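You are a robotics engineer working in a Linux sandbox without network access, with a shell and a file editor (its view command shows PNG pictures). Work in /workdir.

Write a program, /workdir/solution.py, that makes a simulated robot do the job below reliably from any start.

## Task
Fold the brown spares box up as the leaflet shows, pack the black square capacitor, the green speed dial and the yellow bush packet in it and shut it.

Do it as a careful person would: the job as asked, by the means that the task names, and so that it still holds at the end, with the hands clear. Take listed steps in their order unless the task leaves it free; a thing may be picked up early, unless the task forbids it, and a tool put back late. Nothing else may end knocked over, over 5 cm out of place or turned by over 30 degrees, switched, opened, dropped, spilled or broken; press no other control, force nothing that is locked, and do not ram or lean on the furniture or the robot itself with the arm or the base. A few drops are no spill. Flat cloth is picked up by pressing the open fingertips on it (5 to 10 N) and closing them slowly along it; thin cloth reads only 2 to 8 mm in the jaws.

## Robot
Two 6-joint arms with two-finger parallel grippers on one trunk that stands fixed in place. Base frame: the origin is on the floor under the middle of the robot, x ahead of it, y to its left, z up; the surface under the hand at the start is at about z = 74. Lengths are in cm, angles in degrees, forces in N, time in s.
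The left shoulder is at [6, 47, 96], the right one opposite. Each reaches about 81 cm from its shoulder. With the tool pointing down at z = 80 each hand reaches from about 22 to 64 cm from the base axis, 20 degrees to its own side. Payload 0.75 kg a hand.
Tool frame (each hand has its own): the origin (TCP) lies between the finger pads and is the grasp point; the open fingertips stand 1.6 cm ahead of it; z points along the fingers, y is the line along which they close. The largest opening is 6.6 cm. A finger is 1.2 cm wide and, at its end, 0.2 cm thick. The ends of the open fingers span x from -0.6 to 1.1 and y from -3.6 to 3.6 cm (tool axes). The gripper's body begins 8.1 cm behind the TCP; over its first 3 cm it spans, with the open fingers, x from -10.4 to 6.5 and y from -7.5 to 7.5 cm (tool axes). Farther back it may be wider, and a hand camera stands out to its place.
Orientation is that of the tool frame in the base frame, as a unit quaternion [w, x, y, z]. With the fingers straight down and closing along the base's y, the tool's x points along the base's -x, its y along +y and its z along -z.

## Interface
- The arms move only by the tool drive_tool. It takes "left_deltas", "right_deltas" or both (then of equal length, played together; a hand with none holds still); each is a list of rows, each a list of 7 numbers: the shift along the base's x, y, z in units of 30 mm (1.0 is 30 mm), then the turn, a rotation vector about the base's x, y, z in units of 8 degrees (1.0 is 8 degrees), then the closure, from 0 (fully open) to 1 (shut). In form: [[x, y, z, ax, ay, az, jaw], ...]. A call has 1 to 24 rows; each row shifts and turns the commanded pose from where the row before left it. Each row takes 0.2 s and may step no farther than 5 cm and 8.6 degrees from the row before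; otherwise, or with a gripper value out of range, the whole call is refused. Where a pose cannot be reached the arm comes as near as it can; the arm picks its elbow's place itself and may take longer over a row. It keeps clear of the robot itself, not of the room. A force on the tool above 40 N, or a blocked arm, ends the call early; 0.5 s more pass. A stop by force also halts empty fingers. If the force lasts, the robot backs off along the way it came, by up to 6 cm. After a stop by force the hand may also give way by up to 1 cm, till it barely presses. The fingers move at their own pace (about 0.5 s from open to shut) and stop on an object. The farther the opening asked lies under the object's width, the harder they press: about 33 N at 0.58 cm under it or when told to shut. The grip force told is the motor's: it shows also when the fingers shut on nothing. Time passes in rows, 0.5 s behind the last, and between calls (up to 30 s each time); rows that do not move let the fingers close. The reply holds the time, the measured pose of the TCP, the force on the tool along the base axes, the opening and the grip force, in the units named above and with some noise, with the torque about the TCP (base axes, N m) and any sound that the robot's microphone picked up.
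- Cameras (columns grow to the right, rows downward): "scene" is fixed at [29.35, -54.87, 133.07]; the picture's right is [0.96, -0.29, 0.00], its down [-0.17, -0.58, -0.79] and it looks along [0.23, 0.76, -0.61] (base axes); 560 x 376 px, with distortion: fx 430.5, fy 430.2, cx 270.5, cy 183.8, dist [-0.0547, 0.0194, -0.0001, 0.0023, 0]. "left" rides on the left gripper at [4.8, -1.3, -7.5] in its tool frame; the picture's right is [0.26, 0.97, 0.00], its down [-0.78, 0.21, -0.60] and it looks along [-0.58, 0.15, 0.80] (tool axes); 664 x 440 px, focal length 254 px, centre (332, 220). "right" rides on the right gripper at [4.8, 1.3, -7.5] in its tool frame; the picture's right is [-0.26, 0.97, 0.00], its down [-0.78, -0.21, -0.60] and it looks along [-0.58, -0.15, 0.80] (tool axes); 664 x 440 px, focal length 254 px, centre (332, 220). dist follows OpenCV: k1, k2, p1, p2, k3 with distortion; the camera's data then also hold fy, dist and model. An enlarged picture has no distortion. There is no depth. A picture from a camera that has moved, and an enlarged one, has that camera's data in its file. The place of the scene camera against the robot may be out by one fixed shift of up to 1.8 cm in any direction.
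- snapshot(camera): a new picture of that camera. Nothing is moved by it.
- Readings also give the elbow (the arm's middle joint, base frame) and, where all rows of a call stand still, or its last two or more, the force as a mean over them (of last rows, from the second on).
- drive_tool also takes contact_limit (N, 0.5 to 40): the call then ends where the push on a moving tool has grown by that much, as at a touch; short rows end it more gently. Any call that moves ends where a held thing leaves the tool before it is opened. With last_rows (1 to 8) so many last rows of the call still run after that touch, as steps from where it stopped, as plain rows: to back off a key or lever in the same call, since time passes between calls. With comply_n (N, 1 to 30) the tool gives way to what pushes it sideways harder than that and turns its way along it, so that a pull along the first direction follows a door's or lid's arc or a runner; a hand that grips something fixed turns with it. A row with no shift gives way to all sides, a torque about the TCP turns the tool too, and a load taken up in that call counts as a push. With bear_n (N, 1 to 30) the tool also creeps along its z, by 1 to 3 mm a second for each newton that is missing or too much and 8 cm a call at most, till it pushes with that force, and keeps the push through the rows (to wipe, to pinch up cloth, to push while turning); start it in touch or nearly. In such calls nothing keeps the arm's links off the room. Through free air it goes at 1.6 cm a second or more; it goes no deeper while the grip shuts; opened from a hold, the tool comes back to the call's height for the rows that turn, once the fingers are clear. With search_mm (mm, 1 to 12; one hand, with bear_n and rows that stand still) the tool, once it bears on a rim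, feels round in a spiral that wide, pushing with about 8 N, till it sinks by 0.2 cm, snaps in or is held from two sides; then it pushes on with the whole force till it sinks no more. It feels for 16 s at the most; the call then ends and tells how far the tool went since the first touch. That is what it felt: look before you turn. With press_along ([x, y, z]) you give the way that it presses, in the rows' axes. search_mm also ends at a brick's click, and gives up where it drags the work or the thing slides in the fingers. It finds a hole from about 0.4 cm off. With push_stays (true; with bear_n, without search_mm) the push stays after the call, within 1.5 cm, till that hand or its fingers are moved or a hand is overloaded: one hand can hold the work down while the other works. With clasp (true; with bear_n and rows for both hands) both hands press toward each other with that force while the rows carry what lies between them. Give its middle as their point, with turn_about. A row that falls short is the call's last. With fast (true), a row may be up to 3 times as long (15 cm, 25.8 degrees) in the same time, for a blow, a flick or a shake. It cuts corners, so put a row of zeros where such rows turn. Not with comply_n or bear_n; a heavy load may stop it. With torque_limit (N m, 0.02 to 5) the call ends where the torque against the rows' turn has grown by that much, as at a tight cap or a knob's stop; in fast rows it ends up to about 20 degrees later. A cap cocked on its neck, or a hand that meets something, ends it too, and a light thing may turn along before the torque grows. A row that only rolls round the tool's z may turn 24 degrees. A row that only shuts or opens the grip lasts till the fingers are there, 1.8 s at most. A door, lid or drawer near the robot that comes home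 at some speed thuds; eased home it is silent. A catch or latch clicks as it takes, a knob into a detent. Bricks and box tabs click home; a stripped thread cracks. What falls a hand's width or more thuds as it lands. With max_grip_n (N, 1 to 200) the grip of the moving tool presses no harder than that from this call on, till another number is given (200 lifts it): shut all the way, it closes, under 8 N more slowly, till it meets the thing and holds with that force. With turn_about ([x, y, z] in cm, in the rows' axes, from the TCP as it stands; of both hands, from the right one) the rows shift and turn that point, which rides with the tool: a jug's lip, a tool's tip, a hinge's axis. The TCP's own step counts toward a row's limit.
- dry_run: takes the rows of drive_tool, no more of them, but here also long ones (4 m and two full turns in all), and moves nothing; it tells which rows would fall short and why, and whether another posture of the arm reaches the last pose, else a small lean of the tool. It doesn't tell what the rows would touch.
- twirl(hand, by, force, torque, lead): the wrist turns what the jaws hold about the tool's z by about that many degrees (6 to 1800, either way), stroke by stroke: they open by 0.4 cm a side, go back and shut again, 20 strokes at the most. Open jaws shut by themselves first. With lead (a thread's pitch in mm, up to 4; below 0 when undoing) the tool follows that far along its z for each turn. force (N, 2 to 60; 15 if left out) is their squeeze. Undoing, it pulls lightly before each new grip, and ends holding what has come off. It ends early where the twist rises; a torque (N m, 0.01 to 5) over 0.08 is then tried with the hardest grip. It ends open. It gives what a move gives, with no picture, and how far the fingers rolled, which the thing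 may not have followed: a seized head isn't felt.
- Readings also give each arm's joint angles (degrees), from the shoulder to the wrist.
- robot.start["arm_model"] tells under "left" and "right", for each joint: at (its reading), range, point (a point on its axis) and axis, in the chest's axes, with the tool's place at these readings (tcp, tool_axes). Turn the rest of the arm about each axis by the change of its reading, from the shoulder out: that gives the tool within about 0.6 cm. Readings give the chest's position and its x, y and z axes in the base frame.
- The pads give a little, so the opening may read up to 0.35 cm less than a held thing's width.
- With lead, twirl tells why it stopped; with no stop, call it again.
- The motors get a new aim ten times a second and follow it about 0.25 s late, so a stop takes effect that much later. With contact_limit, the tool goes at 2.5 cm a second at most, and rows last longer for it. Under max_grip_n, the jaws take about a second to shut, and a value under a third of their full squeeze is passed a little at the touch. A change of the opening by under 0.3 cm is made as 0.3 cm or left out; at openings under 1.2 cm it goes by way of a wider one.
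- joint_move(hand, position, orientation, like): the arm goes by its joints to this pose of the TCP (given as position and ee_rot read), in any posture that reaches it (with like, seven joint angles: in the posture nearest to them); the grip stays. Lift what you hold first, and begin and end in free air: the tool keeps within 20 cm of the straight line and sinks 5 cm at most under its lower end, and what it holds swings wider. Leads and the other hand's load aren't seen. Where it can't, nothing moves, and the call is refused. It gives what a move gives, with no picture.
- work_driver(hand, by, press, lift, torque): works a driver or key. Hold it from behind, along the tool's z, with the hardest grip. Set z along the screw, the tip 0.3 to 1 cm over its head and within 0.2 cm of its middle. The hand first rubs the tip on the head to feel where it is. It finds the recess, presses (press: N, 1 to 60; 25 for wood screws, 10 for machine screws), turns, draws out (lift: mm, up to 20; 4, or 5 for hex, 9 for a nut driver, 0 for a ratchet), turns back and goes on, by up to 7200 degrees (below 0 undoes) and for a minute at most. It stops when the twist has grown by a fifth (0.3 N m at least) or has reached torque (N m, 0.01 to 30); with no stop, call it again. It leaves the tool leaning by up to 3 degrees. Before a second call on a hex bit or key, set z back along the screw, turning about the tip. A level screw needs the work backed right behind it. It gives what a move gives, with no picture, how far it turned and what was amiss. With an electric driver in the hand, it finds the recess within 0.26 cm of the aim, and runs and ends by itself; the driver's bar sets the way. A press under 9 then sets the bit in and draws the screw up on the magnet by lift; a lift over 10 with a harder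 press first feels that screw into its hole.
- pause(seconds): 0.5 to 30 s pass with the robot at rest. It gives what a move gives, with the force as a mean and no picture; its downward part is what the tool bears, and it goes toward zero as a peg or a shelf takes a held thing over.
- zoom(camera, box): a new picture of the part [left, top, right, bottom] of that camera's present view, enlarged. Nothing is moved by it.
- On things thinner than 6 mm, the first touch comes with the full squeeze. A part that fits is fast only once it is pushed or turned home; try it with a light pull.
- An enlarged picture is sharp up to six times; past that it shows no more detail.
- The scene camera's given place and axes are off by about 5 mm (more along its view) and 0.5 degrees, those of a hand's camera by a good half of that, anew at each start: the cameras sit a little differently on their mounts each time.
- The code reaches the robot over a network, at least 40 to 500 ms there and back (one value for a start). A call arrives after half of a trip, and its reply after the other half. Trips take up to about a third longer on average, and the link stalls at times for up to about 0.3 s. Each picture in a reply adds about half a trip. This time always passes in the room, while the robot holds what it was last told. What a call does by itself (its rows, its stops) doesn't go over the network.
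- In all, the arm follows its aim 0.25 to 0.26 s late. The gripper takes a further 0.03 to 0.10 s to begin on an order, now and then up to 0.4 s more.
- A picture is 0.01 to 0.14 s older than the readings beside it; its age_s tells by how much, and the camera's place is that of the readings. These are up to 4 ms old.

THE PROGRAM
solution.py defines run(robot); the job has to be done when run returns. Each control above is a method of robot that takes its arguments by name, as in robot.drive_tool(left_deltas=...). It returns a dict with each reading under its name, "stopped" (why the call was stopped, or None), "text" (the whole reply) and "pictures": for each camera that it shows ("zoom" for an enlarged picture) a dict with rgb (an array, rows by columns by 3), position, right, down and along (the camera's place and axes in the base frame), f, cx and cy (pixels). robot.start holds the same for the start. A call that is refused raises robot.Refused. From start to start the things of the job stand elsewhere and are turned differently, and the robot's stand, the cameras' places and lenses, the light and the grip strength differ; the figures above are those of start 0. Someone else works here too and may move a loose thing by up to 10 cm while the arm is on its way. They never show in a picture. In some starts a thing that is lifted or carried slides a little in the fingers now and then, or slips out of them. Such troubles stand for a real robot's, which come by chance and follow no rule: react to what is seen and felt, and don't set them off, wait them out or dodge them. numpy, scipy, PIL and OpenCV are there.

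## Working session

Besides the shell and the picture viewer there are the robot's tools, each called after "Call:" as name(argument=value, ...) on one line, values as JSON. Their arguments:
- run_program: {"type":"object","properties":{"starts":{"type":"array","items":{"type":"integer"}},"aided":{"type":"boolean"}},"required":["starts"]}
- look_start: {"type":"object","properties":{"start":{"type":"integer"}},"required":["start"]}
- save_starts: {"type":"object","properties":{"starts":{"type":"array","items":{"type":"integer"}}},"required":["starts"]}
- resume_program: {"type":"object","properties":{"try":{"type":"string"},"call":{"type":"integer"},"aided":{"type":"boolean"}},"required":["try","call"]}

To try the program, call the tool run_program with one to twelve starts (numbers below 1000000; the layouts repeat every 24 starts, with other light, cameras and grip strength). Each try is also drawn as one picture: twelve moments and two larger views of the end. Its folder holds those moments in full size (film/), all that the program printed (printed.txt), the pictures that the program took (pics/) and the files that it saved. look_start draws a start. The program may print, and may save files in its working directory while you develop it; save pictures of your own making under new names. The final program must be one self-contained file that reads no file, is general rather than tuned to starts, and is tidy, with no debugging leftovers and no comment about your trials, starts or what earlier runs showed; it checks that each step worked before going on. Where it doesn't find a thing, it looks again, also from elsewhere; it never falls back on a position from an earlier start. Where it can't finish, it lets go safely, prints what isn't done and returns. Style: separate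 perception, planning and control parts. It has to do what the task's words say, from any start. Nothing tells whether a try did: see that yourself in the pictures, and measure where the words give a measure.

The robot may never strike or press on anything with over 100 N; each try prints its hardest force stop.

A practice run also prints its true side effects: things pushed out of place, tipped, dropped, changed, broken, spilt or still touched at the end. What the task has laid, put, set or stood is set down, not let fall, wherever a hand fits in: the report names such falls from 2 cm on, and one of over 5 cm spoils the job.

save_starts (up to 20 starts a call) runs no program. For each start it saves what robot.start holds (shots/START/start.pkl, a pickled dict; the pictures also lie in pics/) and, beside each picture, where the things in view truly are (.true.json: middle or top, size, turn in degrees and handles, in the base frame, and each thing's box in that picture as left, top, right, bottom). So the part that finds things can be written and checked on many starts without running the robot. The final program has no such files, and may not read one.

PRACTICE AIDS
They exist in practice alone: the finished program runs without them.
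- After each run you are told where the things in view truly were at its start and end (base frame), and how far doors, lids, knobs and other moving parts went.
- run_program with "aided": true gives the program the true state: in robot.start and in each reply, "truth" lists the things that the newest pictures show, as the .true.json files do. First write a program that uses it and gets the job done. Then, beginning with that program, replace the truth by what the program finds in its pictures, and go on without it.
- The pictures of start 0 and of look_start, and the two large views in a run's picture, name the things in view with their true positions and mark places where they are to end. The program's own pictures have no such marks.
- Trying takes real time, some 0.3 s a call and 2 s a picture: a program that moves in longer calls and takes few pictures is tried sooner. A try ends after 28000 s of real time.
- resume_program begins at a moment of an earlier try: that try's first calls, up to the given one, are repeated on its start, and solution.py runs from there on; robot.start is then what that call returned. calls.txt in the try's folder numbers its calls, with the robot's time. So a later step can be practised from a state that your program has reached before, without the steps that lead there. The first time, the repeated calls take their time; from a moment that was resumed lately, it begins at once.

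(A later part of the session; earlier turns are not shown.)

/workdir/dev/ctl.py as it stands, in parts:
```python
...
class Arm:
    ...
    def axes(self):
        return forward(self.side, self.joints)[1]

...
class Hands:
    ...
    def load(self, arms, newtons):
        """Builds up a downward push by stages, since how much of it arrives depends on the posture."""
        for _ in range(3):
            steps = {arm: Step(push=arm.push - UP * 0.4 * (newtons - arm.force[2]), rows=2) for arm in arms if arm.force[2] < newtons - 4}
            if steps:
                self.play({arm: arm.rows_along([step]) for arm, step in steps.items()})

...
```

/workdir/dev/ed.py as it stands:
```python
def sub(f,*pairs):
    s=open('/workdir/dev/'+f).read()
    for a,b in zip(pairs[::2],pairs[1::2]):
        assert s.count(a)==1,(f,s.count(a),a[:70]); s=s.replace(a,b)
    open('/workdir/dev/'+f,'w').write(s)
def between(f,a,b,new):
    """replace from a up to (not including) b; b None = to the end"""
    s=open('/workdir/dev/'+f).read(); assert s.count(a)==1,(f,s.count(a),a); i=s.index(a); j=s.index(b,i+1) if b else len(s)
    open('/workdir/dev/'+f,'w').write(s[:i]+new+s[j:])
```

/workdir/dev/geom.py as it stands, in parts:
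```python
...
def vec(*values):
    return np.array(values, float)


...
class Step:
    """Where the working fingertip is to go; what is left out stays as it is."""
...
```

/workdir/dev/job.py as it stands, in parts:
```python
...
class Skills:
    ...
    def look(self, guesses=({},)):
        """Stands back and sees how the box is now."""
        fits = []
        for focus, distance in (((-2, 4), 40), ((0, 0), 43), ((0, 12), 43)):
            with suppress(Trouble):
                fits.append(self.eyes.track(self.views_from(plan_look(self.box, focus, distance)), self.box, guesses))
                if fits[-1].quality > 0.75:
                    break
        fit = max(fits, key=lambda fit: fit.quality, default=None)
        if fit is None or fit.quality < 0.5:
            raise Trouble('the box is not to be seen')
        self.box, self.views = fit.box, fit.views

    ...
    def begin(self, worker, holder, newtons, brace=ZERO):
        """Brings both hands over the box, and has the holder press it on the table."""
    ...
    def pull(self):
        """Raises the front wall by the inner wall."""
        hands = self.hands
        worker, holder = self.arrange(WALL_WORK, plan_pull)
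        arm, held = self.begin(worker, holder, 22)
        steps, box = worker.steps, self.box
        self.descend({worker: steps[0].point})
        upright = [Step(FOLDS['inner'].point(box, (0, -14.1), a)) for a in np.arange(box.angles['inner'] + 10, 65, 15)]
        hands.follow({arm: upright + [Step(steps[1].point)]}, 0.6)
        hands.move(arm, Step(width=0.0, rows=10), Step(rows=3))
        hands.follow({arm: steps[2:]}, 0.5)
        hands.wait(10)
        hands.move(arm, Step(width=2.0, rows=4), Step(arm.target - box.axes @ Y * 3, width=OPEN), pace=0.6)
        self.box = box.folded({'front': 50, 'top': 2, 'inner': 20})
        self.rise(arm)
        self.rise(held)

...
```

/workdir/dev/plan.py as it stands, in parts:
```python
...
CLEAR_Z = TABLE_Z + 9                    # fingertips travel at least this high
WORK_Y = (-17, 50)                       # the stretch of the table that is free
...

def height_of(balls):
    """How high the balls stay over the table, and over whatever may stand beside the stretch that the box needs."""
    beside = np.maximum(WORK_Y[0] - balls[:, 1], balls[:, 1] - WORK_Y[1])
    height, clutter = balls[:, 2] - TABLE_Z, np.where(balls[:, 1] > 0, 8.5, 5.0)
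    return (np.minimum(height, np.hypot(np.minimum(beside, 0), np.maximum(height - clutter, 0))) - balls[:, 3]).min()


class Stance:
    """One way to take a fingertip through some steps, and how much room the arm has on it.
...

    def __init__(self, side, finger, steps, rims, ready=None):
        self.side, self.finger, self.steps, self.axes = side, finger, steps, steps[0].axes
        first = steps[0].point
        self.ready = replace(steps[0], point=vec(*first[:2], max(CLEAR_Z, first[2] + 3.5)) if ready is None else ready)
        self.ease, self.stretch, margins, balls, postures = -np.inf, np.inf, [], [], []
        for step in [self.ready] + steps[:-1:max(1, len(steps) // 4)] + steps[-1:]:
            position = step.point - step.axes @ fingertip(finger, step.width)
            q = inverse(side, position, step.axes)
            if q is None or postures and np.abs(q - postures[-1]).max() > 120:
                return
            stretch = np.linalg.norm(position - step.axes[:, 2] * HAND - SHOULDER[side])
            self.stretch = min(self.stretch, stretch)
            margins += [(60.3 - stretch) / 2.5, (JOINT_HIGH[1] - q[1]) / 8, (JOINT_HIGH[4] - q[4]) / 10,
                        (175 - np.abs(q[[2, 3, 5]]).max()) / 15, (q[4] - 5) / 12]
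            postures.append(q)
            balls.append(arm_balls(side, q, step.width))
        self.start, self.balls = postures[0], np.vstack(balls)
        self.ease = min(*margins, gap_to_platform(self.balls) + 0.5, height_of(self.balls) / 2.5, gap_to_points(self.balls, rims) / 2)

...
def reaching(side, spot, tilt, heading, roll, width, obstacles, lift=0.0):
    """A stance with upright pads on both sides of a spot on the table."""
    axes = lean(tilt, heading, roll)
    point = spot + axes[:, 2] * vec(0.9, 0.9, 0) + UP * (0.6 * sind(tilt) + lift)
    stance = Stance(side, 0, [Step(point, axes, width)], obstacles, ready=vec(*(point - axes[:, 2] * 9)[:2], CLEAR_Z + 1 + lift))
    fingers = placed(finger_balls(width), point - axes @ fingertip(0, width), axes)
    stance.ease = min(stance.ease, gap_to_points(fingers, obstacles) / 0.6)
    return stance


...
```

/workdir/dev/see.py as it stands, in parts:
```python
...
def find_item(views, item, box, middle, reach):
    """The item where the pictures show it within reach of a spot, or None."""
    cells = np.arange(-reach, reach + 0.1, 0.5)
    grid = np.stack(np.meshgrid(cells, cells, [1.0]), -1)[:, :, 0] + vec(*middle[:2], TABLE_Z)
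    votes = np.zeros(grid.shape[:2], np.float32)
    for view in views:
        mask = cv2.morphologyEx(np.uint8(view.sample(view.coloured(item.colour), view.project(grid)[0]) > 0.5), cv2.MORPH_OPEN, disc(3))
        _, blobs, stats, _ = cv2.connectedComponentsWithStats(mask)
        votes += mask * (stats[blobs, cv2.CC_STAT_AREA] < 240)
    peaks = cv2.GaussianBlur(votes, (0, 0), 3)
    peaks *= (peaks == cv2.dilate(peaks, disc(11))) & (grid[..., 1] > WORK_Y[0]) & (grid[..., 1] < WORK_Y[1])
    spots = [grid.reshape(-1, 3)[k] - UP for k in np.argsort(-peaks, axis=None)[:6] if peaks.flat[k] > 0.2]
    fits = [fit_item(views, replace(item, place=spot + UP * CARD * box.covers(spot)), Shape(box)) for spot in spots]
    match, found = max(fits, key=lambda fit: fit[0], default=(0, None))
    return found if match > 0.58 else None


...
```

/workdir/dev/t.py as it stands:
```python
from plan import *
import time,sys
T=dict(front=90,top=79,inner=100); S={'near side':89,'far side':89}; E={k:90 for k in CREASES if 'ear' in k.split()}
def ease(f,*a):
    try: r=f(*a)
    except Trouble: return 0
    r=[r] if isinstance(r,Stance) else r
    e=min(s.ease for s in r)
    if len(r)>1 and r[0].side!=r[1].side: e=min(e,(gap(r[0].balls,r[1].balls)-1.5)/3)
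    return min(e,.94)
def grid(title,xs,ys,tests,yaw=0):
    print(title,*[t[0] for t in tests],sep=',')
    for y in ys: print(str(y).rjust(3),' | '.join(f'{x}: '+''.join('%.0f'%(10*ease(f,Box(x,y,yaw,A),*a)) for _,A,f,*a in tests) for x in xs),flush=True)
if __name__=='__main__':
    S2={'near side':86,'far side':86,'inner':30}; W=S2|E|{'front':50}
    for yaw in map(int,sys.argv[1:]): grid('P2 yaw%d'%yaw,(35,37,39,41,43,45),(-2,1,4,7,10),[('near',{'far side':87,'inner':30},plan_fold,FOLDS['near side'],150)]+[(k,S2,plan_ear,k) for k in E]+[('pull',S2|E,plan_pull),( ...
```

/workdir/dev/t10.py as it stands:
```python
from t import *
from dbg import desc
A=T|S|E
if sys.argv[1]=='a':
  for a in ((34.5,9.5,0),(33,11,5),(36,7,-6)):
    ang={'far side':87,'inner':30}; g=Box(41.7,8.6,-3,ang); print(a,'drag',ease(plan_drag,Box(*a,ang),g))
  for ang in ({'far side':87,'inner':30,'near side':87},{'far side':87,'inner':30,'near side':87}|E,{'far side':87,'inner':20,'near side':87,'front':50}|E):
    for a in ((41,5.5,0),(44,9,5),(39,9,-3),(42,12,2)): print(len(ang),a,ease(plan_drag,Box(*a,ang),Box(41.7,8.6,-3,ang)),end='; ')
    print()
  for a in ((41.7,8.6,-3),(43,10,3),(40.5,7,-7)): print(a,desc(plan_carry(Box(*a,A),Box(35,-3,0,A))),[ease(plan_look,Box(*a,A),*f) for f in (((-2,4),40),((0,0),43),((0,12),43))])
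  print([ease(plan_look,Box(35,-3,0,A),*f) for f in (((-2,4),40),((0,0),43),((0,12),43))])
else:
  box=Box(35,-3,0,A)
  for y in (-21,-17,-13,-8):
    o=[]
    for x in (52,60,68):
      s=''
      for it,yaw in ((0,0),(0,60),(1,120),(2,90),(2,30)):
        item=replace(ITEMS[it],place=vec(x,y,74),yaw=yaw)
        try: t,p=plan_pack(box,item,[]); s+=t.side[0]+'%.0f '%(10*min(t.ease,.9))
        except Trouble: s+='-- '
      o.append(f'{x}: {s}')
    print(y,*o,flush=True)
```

```bash
cd /workdir; cat dev/lay.py | head -20; python - <<'EOF'
import json,glob
for s in range(24):
    f=glob.glob(f'shots/{s}/pics/*scene*.true.json')
    if not f: continue
    T={}
    for g in glob.glob(f'shots/{s}/pics/*.true.json'):
        d=json.load(open(g)); d=d if isinstance(d,list) else d.get('things',d)
        for t in d: T[t['name']]=t
    o=[]
    for n,t in T.items():
        c=t.get('centre') or t.get('top')
        if c and c[1]<-3 and 'spares' not in n: o.append(f"{n[-14:]}({c[0]:.0f},{c[1]:.0f})"+(f"{[round(v) for v in t['size']]}y{t['yaw']:.0f}" if c[1]<-15 else ''))
    print(s,*o)
EOF
```

```text
import json,glob,numpy as np
def layout(s):
    T={}
    for f in glob.glob(f'/workdir/shots/{s}/pics/*.true.json'):
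        d=json.load(open(f))
        for t in (d if isinstance(d,list) else d.get('things',d)): T[t['name']]=t
    return T
if __name__=='__main__':
  for s in range(24):
    T=layout(s); o=[]
    for n in ('brown spares box','black square capacitor','green speed dial','yellow bush packet'):
        t=T.get(n); o.append('(%5.1f %5.1f %4d)'%(*t['centre'][:2],t['yaw']) if t else '(   --            )')
    print('%2d'%s,*o,[ (n[:12],*[round(v) for v in t['centre'][:2]]) for n,t in T.items() if not n.startswith(('brown','black sq','green sp','yellow bu')) and 'centre' in t and -25<t['centre'][1]<50][:3])
0
1 ow bush packet(58,-8)
2
3
4 ow bush packet(61,-5) d blue t-shirt(40,-32)[19, 23, 2]y-89
5
6 ow bush packet(64,-9)
7 een speed dial(62,-8) d blue t-shirt(40,-32)[19, 23, 2]y-89
8 een speed dial(57,-10)
9 ow bush packet(60,-6) d blue t-shirt(40,-32)[19, 23, 2]y-89 d grey t-shirt(40,-32)[19, 23, 2]y-91
10
11
12
13 een speed dial(56,-5)
14
15
16
17
18 d blue t-shirt(40,-32)[19, 23, 2]y-89
19 een speed dial(55,-13)
20 d blue t-shirt(40,-32)[19, 23, 2]y-89
21
22
23 ow bush packet(57,-6)
```

```bash
cd /workdir/dev; python - <<'EOF'
from ed import *
sub('plan.py','def height_of(balls):','def height_of(balls, free=WORK_Y):',
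 'beside = np.maximum(WORK_Y[0] - balls[:, 1], balls[:, 1] - WORK_Y[1])','beside = np.maximum(free[0] - balls[:, 1], balls[:, 1] - free[1])',
 'def __init__(self, side, finger, steps, rims, ready=None):','def __init__(self, side, finger, steps, rims, ready=None, free=WORK_Y):',
 'height_of(self.balls) / 2.5, gap','height_of(self.balls, free) / 2.5, gap',
 "    stance = Stance(side, 0, [Step(point, axes, width)], obstacles, ready=vec(*(point - axes[:, 2] * 9)[:2], CLEAR_Z + 1 + lift))\n",
 "    ready, free = vec(*(point - axes[:, 2] * 9)[:2], CLEAR_Z + 1 + lift), (min(WORK_Y[0], spot[1] - 9), max(WORK_Y[1], spot[1] + 9))\n    stance = Stance(side, 0, [Step(point, axes, width)], obstacles, ready, free)\n")
sub('see.py',"(grid[..., 1] > WORK_Y[0]) &","(grid[..., 1] > WORK_Y[0] - 6) &")
EOF
python t10.py b; ./stub; cat ../solution.py
```

```text
-21 52: r9 r9 r9 r9 r9  60: r9 r9 r9 r9 r9  68: r9 r9 r9 r9 r9 
-17 52: r9 r9 r9 r9 r9  60: r9 r9 r9 r6 r9  68: r9 r4 r6 r9 r7 
-13 52: r9 r9 r9 r9 r8  60: r9 r8 r9 r9 r9  68: r6 r4 r5 r6 r5 
-8 52: r9 r9 r9 r9 r9  60: r8 r9 r9 r8 r9  68: r1 r1 -- r1 -- 
import sys; sys.path.insert(0,'/workdir/dev')
from dbg import *
def run(robot):
    DJob(robot).go()
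```

```bash
cd /workdir/dev; sed -i 's/spot\[1\] - 9), max(WORK_Y\[1\], spot\[1\] + 9)/spot[1] - 12), max(WORK_Y[1], spot[1] + 12)/' plan.py; for s in 48 60; do grep -n -B7 -A3 'TXT.*\(limit\|stopp\)' ../runs/085_start$s/more.txt | cut -c1-170 | head -14; echo; done
```

```text
382-  392 598.2 r[ -0.1 -14  4.7] F[ 1 0 -5.] w0.2  front=27 top=9 inner=41
383-  393 599.5 r[ -0.1 -13.4  5.6] F[-4 -2 -3.] w0.2  front=38 top=7 inner=35
384-  394 600.7 r[ -0.1 -12.8  6.2] F[-4 -3 -3.] w0.2  front=46 top=5 inner=30 fs=87 box=(43.7,2.2,3)
385-  395 601.9 r[ -0.2 -12  6.8] F[-4 -2 -7.] w0.2  front=55 top=3 inner=25 fs=86 ffe=85
386-  396 603.1 r[ -0.2 -11.2  7.3] F[-5 -4 -9.] w0.2  front=64 top=2 inner=20 ffe=86
387-  397 604.4 r[ -0.1 -10.4  7.6] F[ -7 -5 -12.] w0.2  front=72 top=0 inner=16 ffe=87
388-  398 605.6 r[-0.1 -9.5 7.9] F[ -9 -8 -10.] w0.2  front=80 top=-1 inner=12 ffe=88 box=(43.7,2.1,3)
389:TXT 617.1 ['stopped in row 2 (left hand): the force on the tool passed its limit at 40 N (the readings are from after the stop); the commanded pose is now the measure
390-  400 617.1 r[ 0.1 -12.7  8.1] F[ 2 3 -0.] w1.0  front=56 top=2 inner=26 nfe=89 ffe=85 box=(43.6,4.4,3) tilt=1
391-PRINT 617.1 While trying to fold the front: stopped in row 2 (left hand): the force on the tool passed its limit at 40 N (the readings are from after the stop); the c
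392-  401 618.9 l[ 0.1 -0.5 0.7] F[-1 -0 2.] w1.5  front=51 ffe=84 box=(43.6,5.4,3) tilt=0
--
500-  513 777.7 r[-3.9 -5.8 7.7] F[-3 -2 5.] w5.5  front=90 top=10 inner=46 ffe=90
501-  514 778.7 r[-3.9 -5.5 7.1] F[-3 -3 5.] w5.2  top=14 inner=56

956-L 1445s c933 q0.77/272 (40.3,-4.0,-6)[ 0.4  1.8 -0.2] front=90(+8) top=74(-38) inner=105(-56) back=22(-19) lid=-0(+28) flap=66(+6) nbe=89(+22) nw=95(+5) fbe=89(+10) M
957-> lift_lid
958-> carry
959-travel r tilt0 az0 x[ 1.  -0.1  0. ] f0 e2.6 l tilt10 az-30 x[-0.9  0.5 -0.2] f0 e4.0
960-  934 1449.9 r[-0.2 -8.1 9.1] F[-2 -2 0.] w3.5 l[-11.1 31.1 25.6] F[ 4 -2 2.] w6.6  back=22
961-G 1450s c935 q0.28/28 (40.3,-4.0,-6)[ 0.5  1.7 -0.2] front=90(+8) top=74(-38) inner=105(-56) back=22(-19) lid=-0(+28) flap=66(+6) nbe=89(+22) nw=95(+5) fbe=89(+10) MI
962-  936 1451.3 r[ 0.3 -7.6 5.3] F[-6 -6 30.] w3.6  box=(41.1,-3.7,-6)
963:TXT 1452.4 ['stopped in row 1 (right hand): the force on the tool passed its limit at 46 N (the readings are from after the stop); the commanded pose is now the measu
964-  937 1452.4 r[ 0.4 -7.4 5.3] F[-2 -1 6.] w3.5  box=(41.4,-3.5,-6)
965-PRINT 1452.4 While trying to fold the back: stopped in row 1 (right hand): the force on the tool passed its limit at 46 N (the readings are from after the stop); the 
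966-  938 1454.6 r[ 0.4 -7.4 5.4] F[-0 -2 1.] w5.0  back=20 box=(41.2,-4.0,-6)
```

```bash
cd /workdir; grep -h '^L' runs/085_start60/log.txt | grep -n 'top=' | cut -c1-150 | head -8; for d in runs/085*; do echo $d $(grep '^L' $d/log.txt | grep -o 'top=[0-9]*([-+0-9]*)' | head -3) $(grep '^L' $d/log.txt | grep -o 'inner=[0-9]*([-+0-9]*)' | tail -1); done
```

```text
16:L 818s c536 q0.94/243 (42.5,1.6,2) front=90(+3) top=79(-43) inner=100(-50) ns=91(+4) MISS
17:L 843s c549 q0.96/225 (35.0,-3.5,0) top=78(-42) inner=102(-53) ns=91(+4) MISS
18:L 896s c582 q0.96/237 (35.0,-3.5,0) front=90(+6) top=78(-42) inner=102(-53) ns=91(+4) MISS
19:L 938s c612 q0.94/229 (35.1,-3.6,0) front=90(+8) top=78(-42) inner=102(-53) ns=91(+4) MISS
20:L 978s c641 q0.95/235 (35.1,-3.6,0) front=90(+9) top=78(-42) inner=102(-53) ns=91(+4) MISS
21:L 1008s c655 q0.90/223 (39.6,-4.8,-1) front=90(+9) top=76(-40) inner=103(-55) ns=91(+4) MISS
22:L 1112s c723 q0.97/236 (41.0,-3.7,3) front=90(+9) top=76(-40) inner=103(-55) ns=91(+4) fw=96 MISS
23:L 1141s c736 q0.91/215 (39.6,-5.1,-3) front=90(+9) top=74(-38) inner=105(-56) ns=91(+4) MISS
runs/085_start48 top=80(-4) inner=104(-4)
runs/085_start51 top=80(-4) inner=103(-10)
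runs/085_start52 top=80(-4) inner=102(-4)
runs/085_start53 top=82(-31) top=80(-29) top=80(-29) inner=101(+17)
runs/085_start54 top=80(-4) top=45(+31) top=47(+29) inner=58(+43)
runs/085_start56 top=80(-4) top=73(+3) top=72(+4) inner=77(+22)
runs/085_start59 top=80(-5) inner=104(-8)
runs/085_start60 top=79(-43) top=78(-42) top=78(-42) inner=105(-56)
runs/085_start61 top=81(-30) top=79(-28) top=79(-28) inner=102(+16)
runs/085_start62 top=12(-12) top=12(-12) top=12(-12) inner=4(+7)
runs/085_start63 top=80(-44) top=78(-42) top=78(-42) inner=105(-53)
runs/085_start66 top=80(-4) inner=104(-6)
```

```bash
cd /workdir/dev; python - <<'EOF'
from ed import *
sub('job.py','''        """Stands back and sees how the box is now."""
        fits = []
''','''        """Stands back and sees how the box is now. A front wall that has clicked home needs no guessing."""
        fits, guesses = [], [guess for guess in guesses if not (self.locked and 'top' in guess)] or [{}]
''',"arm, held = self.begin(worker, holder, 22)","arm, held = self.begin(worker, holder, 20)")
EOF
python -c "import dbg"
```

```text
(no output)
```

Call:
run_program(starts=[86,78,80,82,88,89,92,93,94,95,73,91], aided=true)

```text
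start 86: the program ran to its end; ended at 2090 s after 1326 calls; force stops 0; side effects: none; picture: runs/086_start86/film.png
truly, at the start (base frame, cm): brown spares box middle [36.4, 18.2, 74.1], turned 22.0 degrees; black square capacitor middle [58.2, 23.1, 74.9], turned 102.0 degrees; brown spares box inside top [36.4, 18.4, 74.3], turned 22.0 degrees; green speed dial middle [57.2, 8.1, 74.9], turned 21.0 degrees; yellow bush packet middle [57.8, 15.1, 74.9], turned 165.0 degrees; brown spares box right lid wing middle [37.6, 41.8, 74.1], turned to 0.0 degrees (shut 90.0, open 0.0); brown spares box right back ear middle [42.5, 32.2, 74.1], turned to 0.0 degrees (shut 90.0, open 0.0); brown spares box lid middle [28.6, 37.9, 74.1], turned to -0.0 degrees (shut 90.0, open 0.0); brown spares box back wall middle [32.4, 28.3, 74.1], turned to -0.0 degrees (shut 90.0, open 0.0); brown spares box lid flap middle [25.0, 47.0, 74.1], turned to 0.0 degrees (shut 90.0, open 0.0); brown spares box left front ear middle [30.4, 4.2, 74.1], turned to -0.0 degrees (shut 90.0, open 0.0); long spacer middle [36.8, 61.5, 78.6], turned 90.0 degrees; brown spares box right side middle [46.5, 22.2, 74.1], turned to -0.0 degrees (shut 90.0, open 0.0); brown spares box left side middle [26.4, 14.2, 74.1], turned to -0.0 degrees (shut 90.0, open 0.0); brown spares box left lid wing middle [19.4, 34.6, 74.1], turned to 0.0 degrees (shut 90.0, open 0.0); brown spares box wall top middle [41.6, 5.4, 74.1], turned to -0.0 degrees (shut 90.0, open 0.0)
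truly, at the end (base frame, cm): brown spares box inside top [40.6, -4.6, 74.3], turned -5.0 degrees; brown spares box wall top middle [39.9, -12.6, 79.5], turned to 80.2 degrees (shut 90.0, open 0.0); brown spares box lid middle [40.6, -4.1, 79.1], turned to 94.7 degrees (shut 90.0, open 0.0); brown spares box inner wall middle [39.9, -12.2, 76.9], turned to 98.9 degrees (shut 90.0, open 0.0); brown spares box front wall middle [39.8, -12.9, 76.8], turned to 89.6 degrees (shut 90.0, open 0.0); brown spares box lid flap middle [39.9, -11.8, 76.6], turned to 85.1 degrees (shut 90.0, open 0.0); brown spares box left lid wing middle [33.1, -3.6, 77.1], turned to 94.4 degrees (shut 90.0, open 0.0); brown spares box left side middle [32.5, -4.0, 76.8], turned to 91.4 degrees (shut 90.0, open 0.0); brown spares box back wall middle [41.3, 3.4, 76.8], turned to 87.8 degrees (shut 90.0, open 0.0); small folded blue t-shirt middle [40.0, -27.0, 77.1], turned -89.0 degrees; brown spares box right side middle [48.7, -5.5, 76.8], turned to 89.7 degrees (shut 90.0, open 0.0); small folded grey t-shirt middle [40.3, -26.6, 75.0], turned -91.0 degrees; leaflet middle [74.6, 14.7, 87.3], turned -94.0 degrees
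truly, parts that move: brown spares box right lid wing turns from 90 (shut) to 0 (open) degrees: 0 at the start, 0 to 172 on the way, 95.2 at the end; brown spares box right back ear turns from 90 (shut) to 0 (open) degrees: 0 at the start, -25.6 to 153.7 on the way, 89.5 at the end; brown spares box lid turns from 90 (shut) to 0 (open) degrees: -0 at the start, -0.5 to 94.7 on the way, 94.7 at the end; brown spares box back wall turns from 90 (shut) to 0 (open) degrees: -0 at the start, -1.6 to 90.5 on the way, 87.8 at the end; brown spares box lid flap turns from 90 (shut) to 0 (open) degrees: 0 at the start, 0 to 135.2 on the way, 85.1 at the end; brown spares box left front ear turns from 90 (shut) to 0 (open) degrees: -0 at the start, -43.3 to 147.7 on the way, 89.6 at the end; brown spares box right side turns from 90 (shut) to 0 (open) degrees: -0 at the start, -0 to 145.5 on the way, 89.7 at the end; brown spares box left side turns from 90 (shut) to 0 (open) degrees: -0 at the start, -0 to 150.5 on the way, 91.4 at the end

start 78: the program ran to its end; ended at 1815 s after 1104 calls; force stops 0; side effects: none; picture: runs/086_start78/film.png
truly, at the start (base frame, cm): brown spares box middle [42.2, 5.8, 74.1], turned -1.0 degrees; black square capacitor middle [63.1, 26.9, 74.9], turned -14.0 degrees; brown spares box inside top [42.2, 5.9, 74.3], turned -1.0 degrees; green speed dial middle [60.0, -1.3, 74.9], turned 5.0 degrees; yellow bush packet middle [64.0, -9.2, 74.9], turned -128.0 degrees; brown spares box back wall middle [42.3, 16.6, 74.1], turned to -0.0 degrees (shut 90.0, open 0.0); brown spares box left back ear middle [31.5, 16.6, 74.1], turned to 0.0 degrees (shut 90.0, open 0.0); brown spares box left lid wing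 middle [32.7, 27.3, 74.1], turned to 0.0 degrees (shut 90.0, open 0.0); brown spares box left front ear middle [31.3, -4.9, 74.1], turned to -0.0 degrees (shut 90.0, open 0.0); brown spares box lid middle [42.4, 26.9, 74.1], turned to 0.0 degrees (shut 90.0, open 0.0); brown spares box inner wall middle [42.0, -11.0, 74.1], turned to -0.0 degrees (shut 90.0, open 0.0); brown spares box wall top middle [42.0, -8.0, 74.1], turned to -0.0 degrees (shut 90.0, open 0.0); brown spares box front wall middle [42.1, -5.1, 74.1], turned to -0.0 degrees (shut 90.0, open 0.0); brown spares box left side middle [31.4, 5.9, 74.1], turned to -0.0 degrees (shut 90.0, open 0.0); brown spares box right back ear middle [53.1, 16.4, 74.1], turned to 0.0 degrees (shut 90.0, open 0.0); brown spares box right lid wing middle [52.2, 27.1, 74.1], turned to 0.0 degrees (shut 90.0, open 0.0)
truly, at the end (base frame, cm): brown spares box inside top [40.0, -4.3, 74.3], turned -5.0 degrees; brown spares box wall top middle [39.4, -12.3, 79.5], turned to 80.0 degrees (shut 90.0, open 0.0); brown spares box lid middle [40.1, -3.8, 79.1], turned to 94.7 degrees (shut 90.0, open 0.0); brown spares box inner wall middle [39.4, -12.0, 77.0], turned to 99.1 degrees (shut 90.0, open 0.0); brown spares box front wall middle [39.3, -12.7, 76.8], turned to 89.6 degrees (shut 90.0, open 0.0); brown spares box lid flap middle [39.4, -11.5, 76.6], turned to 85.1 degrees (shut 90.0, open 0.0); brown spares box left lid wing middle [32.5, -3.4, 77.1], turned to 93.9 degrees (shut 90.0, open 0.0); brown spares box left side middle [32.0, -3.8, 76.8], turned to 91.4 degrees (shut 90.0, open 0.0); brown spares box back wall middle [40.7, 3.7, 76.8], turned to 87.8 degrees (shut 90.0, open 0.0); brown spares box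 right side middle [48.2, -5.2, 76.8], turned to 89.7 degrees (shut 90.0, open 0.0); small folded blue t-shirt middle [45.0, -37.0, 77.1], turned -89.0 degrees; small folded grey t-shirt middle [45.3, -36.5, 75.0], turned -91.0 degrees
truly, parts that move: brown spares box back wall turns from 90 (shut) to 0 (open) degrees: -0 at the start, -1.6 to 90.5 on the way, 87.8 at the end; brown spares box left back ear turns from 90 (shut) to 0 (open) degrees: 0 at the start, -36.1 to 149.5 on the way, 89.5 at the end; brown spares box left lid wing turns from 90 (shut) to 0 (open) degrees: 0 at the start, -0.3 to 172 on the way, 93.9 at the end; brown spares box left front ear turns from 90 (shut) to 0 (open) degrees: -0 at the start, -36.2 to 150.1 on the way, 89.6 at the end; brown spares box lid turns from 90 (shut) to 0 (open) degrees: 0 at the start, -0.6 to 94.7 on the way, 94.7 at the end; brown spares box inner wall turns from 90 (shut) to 0 (open) degrees: -0 at the start, -0 to 128.6 on the way, 99.1 at the end; brown spares box wall top turns from 90 (shut) to 0 (open) degrees: -0 at the start, -2.7 to 80.7 on the way, 80 at the end; brown spares box front wall turns from 90 (shut) to 0 (open) degrees: -0 at the start, -0 to 90.5 on the way, 89.6 at the end

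start 80: the program ran to its end; ended at 2143 s after 1324 calls; force stops 0; side effects: none; picture: runs/086_start80/film.png
truly, at the start (base frame, cm): brown spares box middle [44.5, 16.8, 74.1], turned -15.0 degrees; black square capacitor middle [68.1, 24.9, 74.9], turned -136.0 degrees; brown spares box inside top [44.5, 17.0, 74.3], turned -15.0 degrees; green speed dial middle [56.9, -9.8, 74.9], turned 122.0 degrees; yellow bush packet middle [62.9, 12.1, 74.9], turned 49.0 degrees; brown spares box left lid wing middle [40.7, 40.1, 74.1], turned to 0.0 degrees (shut 90.0, open 0.0); brown spares box left back ear middle [36.9, 30.0, 74.1], turned to 0.0 degrees (shut 90.0, open 0.0); long spacer middle [41.8, 51.5, 78.6], turned 90.0 degrees; brown spares box lid middle [50.0, 37.2, 74.1], turned to 0.0 degrees (shut 90.0, open 0.0); brown spares box back wall middle [47.3, 27.3, 74.1], turned to -0.0 degrees (shut 90.0, open 0.0); brass thumb nut middle [36.8, 51.5, 75.5], turned 90.0 degrees; long spacer middle [41.8, 56.5, 78.6], turned 90.0 degrees; brown spares box left side middle [34.1, 19.7, 74.1], turned to -0.0 degrees (shut 90.0, open 0.0); brown spares box lid flap middle [52.6, 46.7, 74.1], turned to 0.0 degrees (shut 90.0, open 0.0); brown spares box inner wall middle [40.1, 0.6, 74.1], turned to -0.0 degrees (shut 90.0, open 0.0); brown spares box left front ear middle [31.2, 9.3, 74.1], turned to -0.0 degrees (shut 90.0, open 0.0)
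truly, at the end (base frame, cm): brown spares box inside top [40.6, -4.8, 74.3], turned 1.0 degrees; brown spares box wall top middle [40.7, -12.8, 79.5], turned to 79.9 degrees (shut 90.0, open 0.0); brown spares box lid middle [40.6, -4.3, 79.1], turned to 94.7 degrees (shut 90.0, open 0.0); brown spares box inner wall middle [40.7, -12.5, 77.0], turned to 99.2 degrees (shut 90.0, open 0.0); brown spares box front wall middle [40.7, -13.2, 76.8], turned to 89.6 degrees (shut 90.0, open 0.0); brown spares box left lid wing middle [33.0, -4.6, 77.1], turned to 93.6 degrees (shut 90.0, open 0.0); brown spares box left side middle [32.5, -5.1, 76.8], turned to 91.4 degrees (shut 90.0, open 0.0); brown spares box lid flap middle [40.6, -12.0, 76.6], turned to 85.1 degrees (shut 90.0, open 0.0); brown spares box back wall middle [40.5, 3.3, 76.8], turned to 87.8 degrees (shut 90.0, open 0.0); brown spares box right side middle [48.7, -4.9, 76.8], turned to 89.7 degrees (shut 90.0, open 0.0); small folded blue t-shirt middle [45.0, -37.0, 77.1], turned -89.0 degrees; small folded grey t-shirt middle [45.3, -36.6, 75.0], turned -91.0 degrees
truly, parts that move: brown spares box left lid wing turns from 90 (shut) to 0 (open) degrees: 0 at the start, 0 to 170.3 on the way, 93.6 at the end; brown spares box left back ear turns from 90 (shut) to 0 (open) degrees: 0 at the start, -32.9 to 151.7 on the way, 89.5 at the end; brown spares box lid turns from 90 (shut) to 0 (open) degrees: 0 at the start, -0.4 to 94.7 on the way, 94.7 at the end; brown spares box back wall turns from 90 (shut) to 0 (open) degrees: -0 at the start, -1.4 to 90.5 on the way, 87.8 at the end; brown spares box left side turns from 90 (shut) to 0 (open) degrees: -0 at the start, -0 to 148 on the way, 91.4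 at the end; brown spares box lid flap turns from 90 (shut) to 0 (open) degrees: 0 at the start, 0 to 131.5 on the way, 85.1 at the end; brown spares box inner wall turns from 90 (shut) to 0 (open) degrees: -0 at the start, -0 to 134 on the way, 99.2 at the end; brown spares box left front ear turns from 90 (shut) to 0 (open) degrees: -0 at the start, -32.9 to 148.5 on the way, 89.6 at the end

start 82: the program ran to its end; ended at 1932 s after 1046 calls; force stops 0; side effects: none; picture: runs/086_start82/film.png
truly, at the start (base frame, cm): brown spares box middle [41.6, 16.0, 74.1], turned -23.0 degrees; black square capacitor middle [64.7, 25.5, 74.9], turned 84.0 degrees; brown spares box inside top [41.7, 16.1, 74.3], turned -23.0 degrees; green speed dial middle [61.8, 10.0, 74.9], turned -155.0 degrees; yellow bush packet middle [63.3, -2.4, 74.9], turned 51.0 degrees; brown spares box back wall middle [45.8, 26.0, 74.1], turned to -0.0 degrees (shut 90.0, open 0.0); brown spares box left back ear middle [35.9, 30.1, 74.1], turned to 0.0 degrees (shut 90.0, open 0.0); brown spares box lid middle [49.9, 35.4, 74.1], turned to 0.0 degrees (shut 90.0, open 0.0); brown spares box left lid wing middle [41.0, 39.6, 74.1], turned to 0.0 degrees (shut 90.0, open 0.0); brown spares box right lid wing middle [59.0, 31.9, 74.1], turned to 0.0 degrees (shut 90.0, open 0.0); brown spares box inner wall middle [35.1, 0.6, 74.1], turned to -0.0 degrees (shut 90.0, open 0.0); brown spares box left side middle [31.7, 20.2, 74.1], turned to -0.0 degrees (shut 90.0, open 0.0); brown spares box lid flap middle [53.7, 44.5, 74.1], turned to 0.0 degrees (shut 90.0, open 0.0); brown spares box right back ear middle [55.8, 21.7, 74.1], turned to 0.0 degrees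 (shut 90.0, open 0.0); brown spares box wall top middle [36.2, 3.3, 74.1], turned to -0.0 degrees (shut 90.0, open 0.0); brown spares box front wall middle [37.4, 6.0, 74.1], turned to -0.0 degrees (shut 90.0, open 0.0)
truly, at the end (base frame, cm): brown spares box middle [41.0, -4.8, 74.1], turned 2.0 degrees; brown spares box inside top [41.0, -4.6, 74.3], turned 2.0 degrees; brown spares box wall top middle [41.3, -12.6, 79.5], turned to 80.0 degrees (shut 90.0, open 0.0); brown spares box lid middle [41.0, -4.1, 79.1], turned to 94.6 degrees (shut 90.0, open 0.0); brown spares box inner wall middle [41.3, -12.3, 77.0], turned to 99.2 degrees (shut 90.0, open 0.0); brown spares box left lid wing middle [33.5, -4.7, 77.1], turned to 96.0 degrees (shut 90.0, open 0.0); brown spares box front wall middle [41.4, -13.0, 76.8], turned to 89.6 degrees (shut 90.0, open 0.0); brown spares box left side middle [32.9, -5.1, 76.8], turned to 91.4 degrees (shut 90.0, open 0.0); brown spares box lid flap middle [41.3, -11.8, 76.6], turned to 85.2 degrees (shut 90.0, open 0.0); brown spares box back wall middle [40.6, 3.5, 76.8], turned to 87.8 degrees (shut 90.0, open 0.0); brown spares box right side middle [49.2, -4.4, 76.8], turned to 89.7 degrees (shut 90.0, open 0.0); small folded blue t-shirt middle [45.0, -32.0, 77.1], turned -89.0 degrees; small folded grey t-shirt middle [45.3, -31.6, 75.0], turned -91.0 degrees; leaflet middle [82.3, 13.2, 87.3], turned -90.0 degrees
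truly, parts that move: brown spares box back wall turns from 90 (shut) to 0 (open) degrees: -0 at the start, -1.5 to 90.5 on the way, 87.8 at the end; brown spares box left back ear turns from 90 (shut) to 0 (open) degrees: 0 at the start, -49.5 to 152.1 on the way, 89.5 at the end; brown spares box lid turns from 90 (shut) to 0 (open) degrees: 0 at the start, -0.4 to 94.7 on the way, 94.6 at the end; brown spares box left lid wing turns from 90 (shut) to 0 (open) degrees: 0 at the start, 0 to 172 on the way, 96 at the end; brown spares box right lid wing turns from 90 (shut) to 0 (open) degrees: 0 at the start, 0 to 172 on the way, 96.9 at the end; brown spares box inner wall turns from 90 (shut) to 0 (open) degrees: -0 at the start, -0 to 131.9 on the way, 99.2 at the end; brown spares box left side turns from 90 (shut) to 0 (open) degrees: -0 at the start, -0 to 152.1 on the way, 91.4 at the end; brown spares box lid flap turns from 90 (shut) to 0 (open) degrees: 0 at the start, 0 to 129 on the way, 85.2 at the end

start 88: the program ran to its end; ended at 1514 s after 1053 calls; force stops 0; side effects: none; picture: runs/086_start88/film.png
truly, at the start (base frame, cm): brown spares box middle [39.3, 10.5, 74.1], turned -8.0 degrees; black square capacitor middle [61.5, 28.0, 74.9], turned 150.0 degrees; brown spares box inside top [39.3, 10.7, 74.3], turned -8.0 degrees; green speed dial middle [62.3, 6.0, 74.9], turned -37.0 degrees; yellow bush packet middle [58.2, -2.4, 74.9], turned 57.0 degrees; brown spares box inner wall middle [37.0, -6.1, 74.1], turned to -0.0 degrees (shut 90.0, open 0.0); brown spares box wall top middle [37.4, -3.1, 74.1], turned to -0.0 degrees (shut 90.0, open 0.0); brown spares box front wall middle [37.8, -0.2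, 74.1], turned to -0.0 degrees (shut 90.0, open 0.0); brown spares box left front ear middle [27.1, 1.4, 74.1], turned to -0.0 degrees (shut 90.0, open 0.0); brown spares box right front ear middle [48.5, -1.6, 74.1], turned to -0.0 degrees (shut 90.0, open 0.0); brown spares box left back ear middle [30.1, 22.7, 74.1], turned to 0.0 degrees (shut 90.0, open 0.0); brown spares box left side middle [28.6, 12.0, 74.1], turned to -0.0 degrees (shut 90.0, open 0.0); brown spares box left lid wing middle [32.6, 33.1, 74.1], turned to 0.0 degrees (shut 90.0, open 0.0); brown spares box back wall middle [40.8, 21.3, 74.1], turned to -0.0 degrees (shut 90.0, open 0.0); brown spares box lid middle [42.2, 31.5, 74.1], turned to 0.0 degrees (shut 90.0, open 0.0); brown spares box right side middle [50.0, 9.1, 74.1], turned to -0.0 degrees (shut 90.0, open 0.0)
truly, at the end (base frame, cm): brown spares box inside top [39.7, -3.2, 74.3], turned -3.0 degrees; brown spares box wall top middle [39.4, -11.2, 79.5], turned to 79.4 degrees (shut 90.0, open 0.0); brown spares box lid middle [39.8, -2.7, 79.1], turned to 94.7 degrees (shut 90.0, open 0.0); brown spares box inner wall middle [39.4, -10.9, 77.0], turned to 99.7 degrees (shut 90.0, open 0.0); brown spares box front wall middle [39.4, -11.6, 76.8], turned to 89.6 degrees (shut 90.0, open 0.0); brown spares box lid flap middle [39.4, -10.4, 76.6], turned to 85.1 degrees (shut 90.0, open 0.0); brown spares box left lid wing middle [32.2, -2.6, 77.1], turned to 94.2 degrees (shut 90.0, open 0.0); brown spares box left side middle [31.7, -3.0, 76.8], turned to 91.4 degrees (shut 90.0, open 0.0); brown spares box back wall middle [40.1, 4.8, 76.8], turned to 87.8 degrees (shut 90.0, open 0.0); brown spares box right side middle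 [47.8, -3.8, 76.8], turned to 91.1 degrees (shut 90.0, open 0.0); small folded blue t-shirt middle [40.0, -32.0, 77.1], turned -89.0 degrees; small folded grey t-shirt middle [40.3, -31.6, 75.0], turned -91.0 degrees; leaflet middle [77.1, 12.0, 87.3], turned -90.0 degrees
truly, parts that move: brown spares box inner wall turns from 90 (shut) to 0 (open) degrees: -0 at the start, -0 to 131 on the way, 99.7 at the end; brown spares box wall top turns from 90 (shut) to 0 (open) degrees: -0 at the start, -1.6 to 79.7 on the way, 79.4 at the end; brown spares box front wall turns from 90 (shut) to 0 (open) degrees: -0 at the start, -0 to 90.5 on the way, 89.6 at the end; brown spares box left front ear turns from 90 (shut) to 0 (open) degrees: -0 at the start, -50.3 to 150.4 on the way, 89.6 at the end; brown spares box right front ear turns from 90 (shut) to 0 (open) degrees: -0 at the start, -28.9 to 142.9 on the way, 89.6 at the end; brown spares box left back ear turns from 90 (shut) to 0 (open) degrees: 0 at the start, -50.3 to 152.7 on the way, 89.5 at the end; brown spares box left side turns from 90 (shut) to 0 (open) degrees: -0 at the start, -0 to 152.4 on the way, 91.4 at the end; brown spares box left lid wing turns from 90 (shut) to 0 (open) degrees: 0 at the start, 0 to 172 on the way, 94.2 at the end

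start 89: the program ran to its end; ended at 2048 s after 1104 calls; force stops 0; side effects: none; picture: runs/086_start89/film.png
truly, at the start (base frame, cm): brown spares box middle [38.0, 1.4, 74.1], turned -17.0 degrees; black square capacitor middle [60.4, 19.1, 74.9], turned -89.0 degrees; brown spares box inside top [38.0, 1.6, 74.3], turned -17.0 degrees; green speed dial middle [61.4, 26.8, 74.9], turned -7.0 degrees; yellow bush packet middle [60.0, 5.1, 74.9], turned 73.0 degrees; brown spares box front wall middle [34.8, -8.9, 74.1], turned to -0.0 degrees (shut 90.0, open 0.0); brown spares box wall top middle [34.0, -11.8, 74.1], turned to -0.0 degrees (shut 90.0, open 0.0); brown spares box inner wall middle [33.1, -14.6, 74.1], turned to -0.0 degrees (shut 90.0, open 0.0); brown spares box left front ear middle [24.5, -5.7, 74.1], turned to -0.0 degrees (shut 90.0, open 0.0); brown spares box right front ear middle [45.2, -12.0, 74.1], turned to -0.0 degrees (shut 90.0, open 0.0); brown spares box left side middle [27.7, 4.6, 74.1], turned to -0.0 degrees (shut 90.0, open 0.0); brown spares box right side middle [48.3, -1.7, 74.1], turned to -0.0 degrees (shut 90.0, open 0.0); brown spares box left lid wing middle [35.0, 24.8, 74.1], turned to 0.0 degrees (shut 90.0, open 0.0); brown spares box left back ear middle [30.8, 14.9, 74.1], turned to 0.0 degrees (shut 90.0, open 0.0); brown spares box lid middle [44.2, 21.6, 74.1], turned to 0.0 degrees (shut 90.0, open 0.0); brown spares box back wall middle [41.2, 11.8, 74.1], turned to -0.0 degrees (shut 90.0, open 0.0)
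truly, at the end (base frame, cm): brown spares box inside top [39.0, -5.9, 74.3], turned -1.0 degrees; brown spares box wall top middle [38.8, -13.9, 79.5], turned to 80.1 degrees (shut 90.0, open 0.0); brown spares box lid middle [39.0, -5.4, 79.1], turned to 94.7 degrees (shut 90.0, open 0.0); brown spares box inner wall middle [38.8, -13.6, 77.0], turned to 99.0 degrees (shut 90.0, open 0.0); brown spares box front wall middle [38.8, -14.3, 76.8], turned to 89.6 degrees (shut 90.0, open 0.0); brown spares box left lid wing middle [31.7, -5.5, 77.1], turned to 101.4 degrees (shut 90.0, open 0.0); brown spares box left side middle [30.9, -5.9, 76.8], turned to 91.4 degrees (shut 90.0, open 0.0); brown spares box lid flap middle [38.8, -13.1, 76.6], turned to 85.1 degrees (shut 90.0, open 0.0); brown spares box back wall middle [39.1, 2.2, 76.8], turned to 87.8 degrees (shut 90.0, open 0.0); brown spares box right side middle [47.1, -6.3, 76.8], turned to 89.7 degrees (shut 90.0, open 0.0); small folded blue t-shirt middle [40.0, -32.0, 77.1], turned -89.0 degrees; small folded grey t-shirt middle [40.3, -31.5, 75.0], turned -91.0 degrees; leaflet middle [76.7, 17.3, 87.3], turned -93.0 degrees
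truly, parts that move: brown spares box front wall turns from 90 (shut) to 0 (open) degrees: -0 at the start, -0 to 90.5 on the way, 89.6 at the end; brown spares box wall top turns from 90 (shut) to 0 (open) degrees: -0 at the start, -2.3 to 80.5 on the way, 80.1 at the end; brown spares box inner wall turns from 90 (shut) to 0 (open) degrees: -0 at the start, -0 to 129.8 on the way, 99 at the end; brown spares box left front ear turns from 90 (shut) to 0 (open) degrees: -0 at the start, -43.3 to 150.6 on the way, 89.6 at the end; brown spares box right front ear turns from 90 (shut) to 0 (open) degrees: -0 at the start, -27.9 to 140.1 on the way, 89.6 at the end; brown spares box left side turns from 90 (shut) to 0 (open) degrees: -0 at the start, -0 to 150.5 on the way, 91.4 at the end; brown spares box right side turns from 90 (shut) to 0 (open) degrees: -0 at the start, -0 to 146.8 on the way, 89.7 at the end; brown spares box left lid wing turns from 90 (shut) to 0 (open) degrees: 0 at the start, -0.1 to 172 on the way, 101.4 at the end

start 92: the program ran to its end; ended at 308 s after 211 calls; force stops 0; side effects: parcel is still touched; picture: runs/086_start92/film.png
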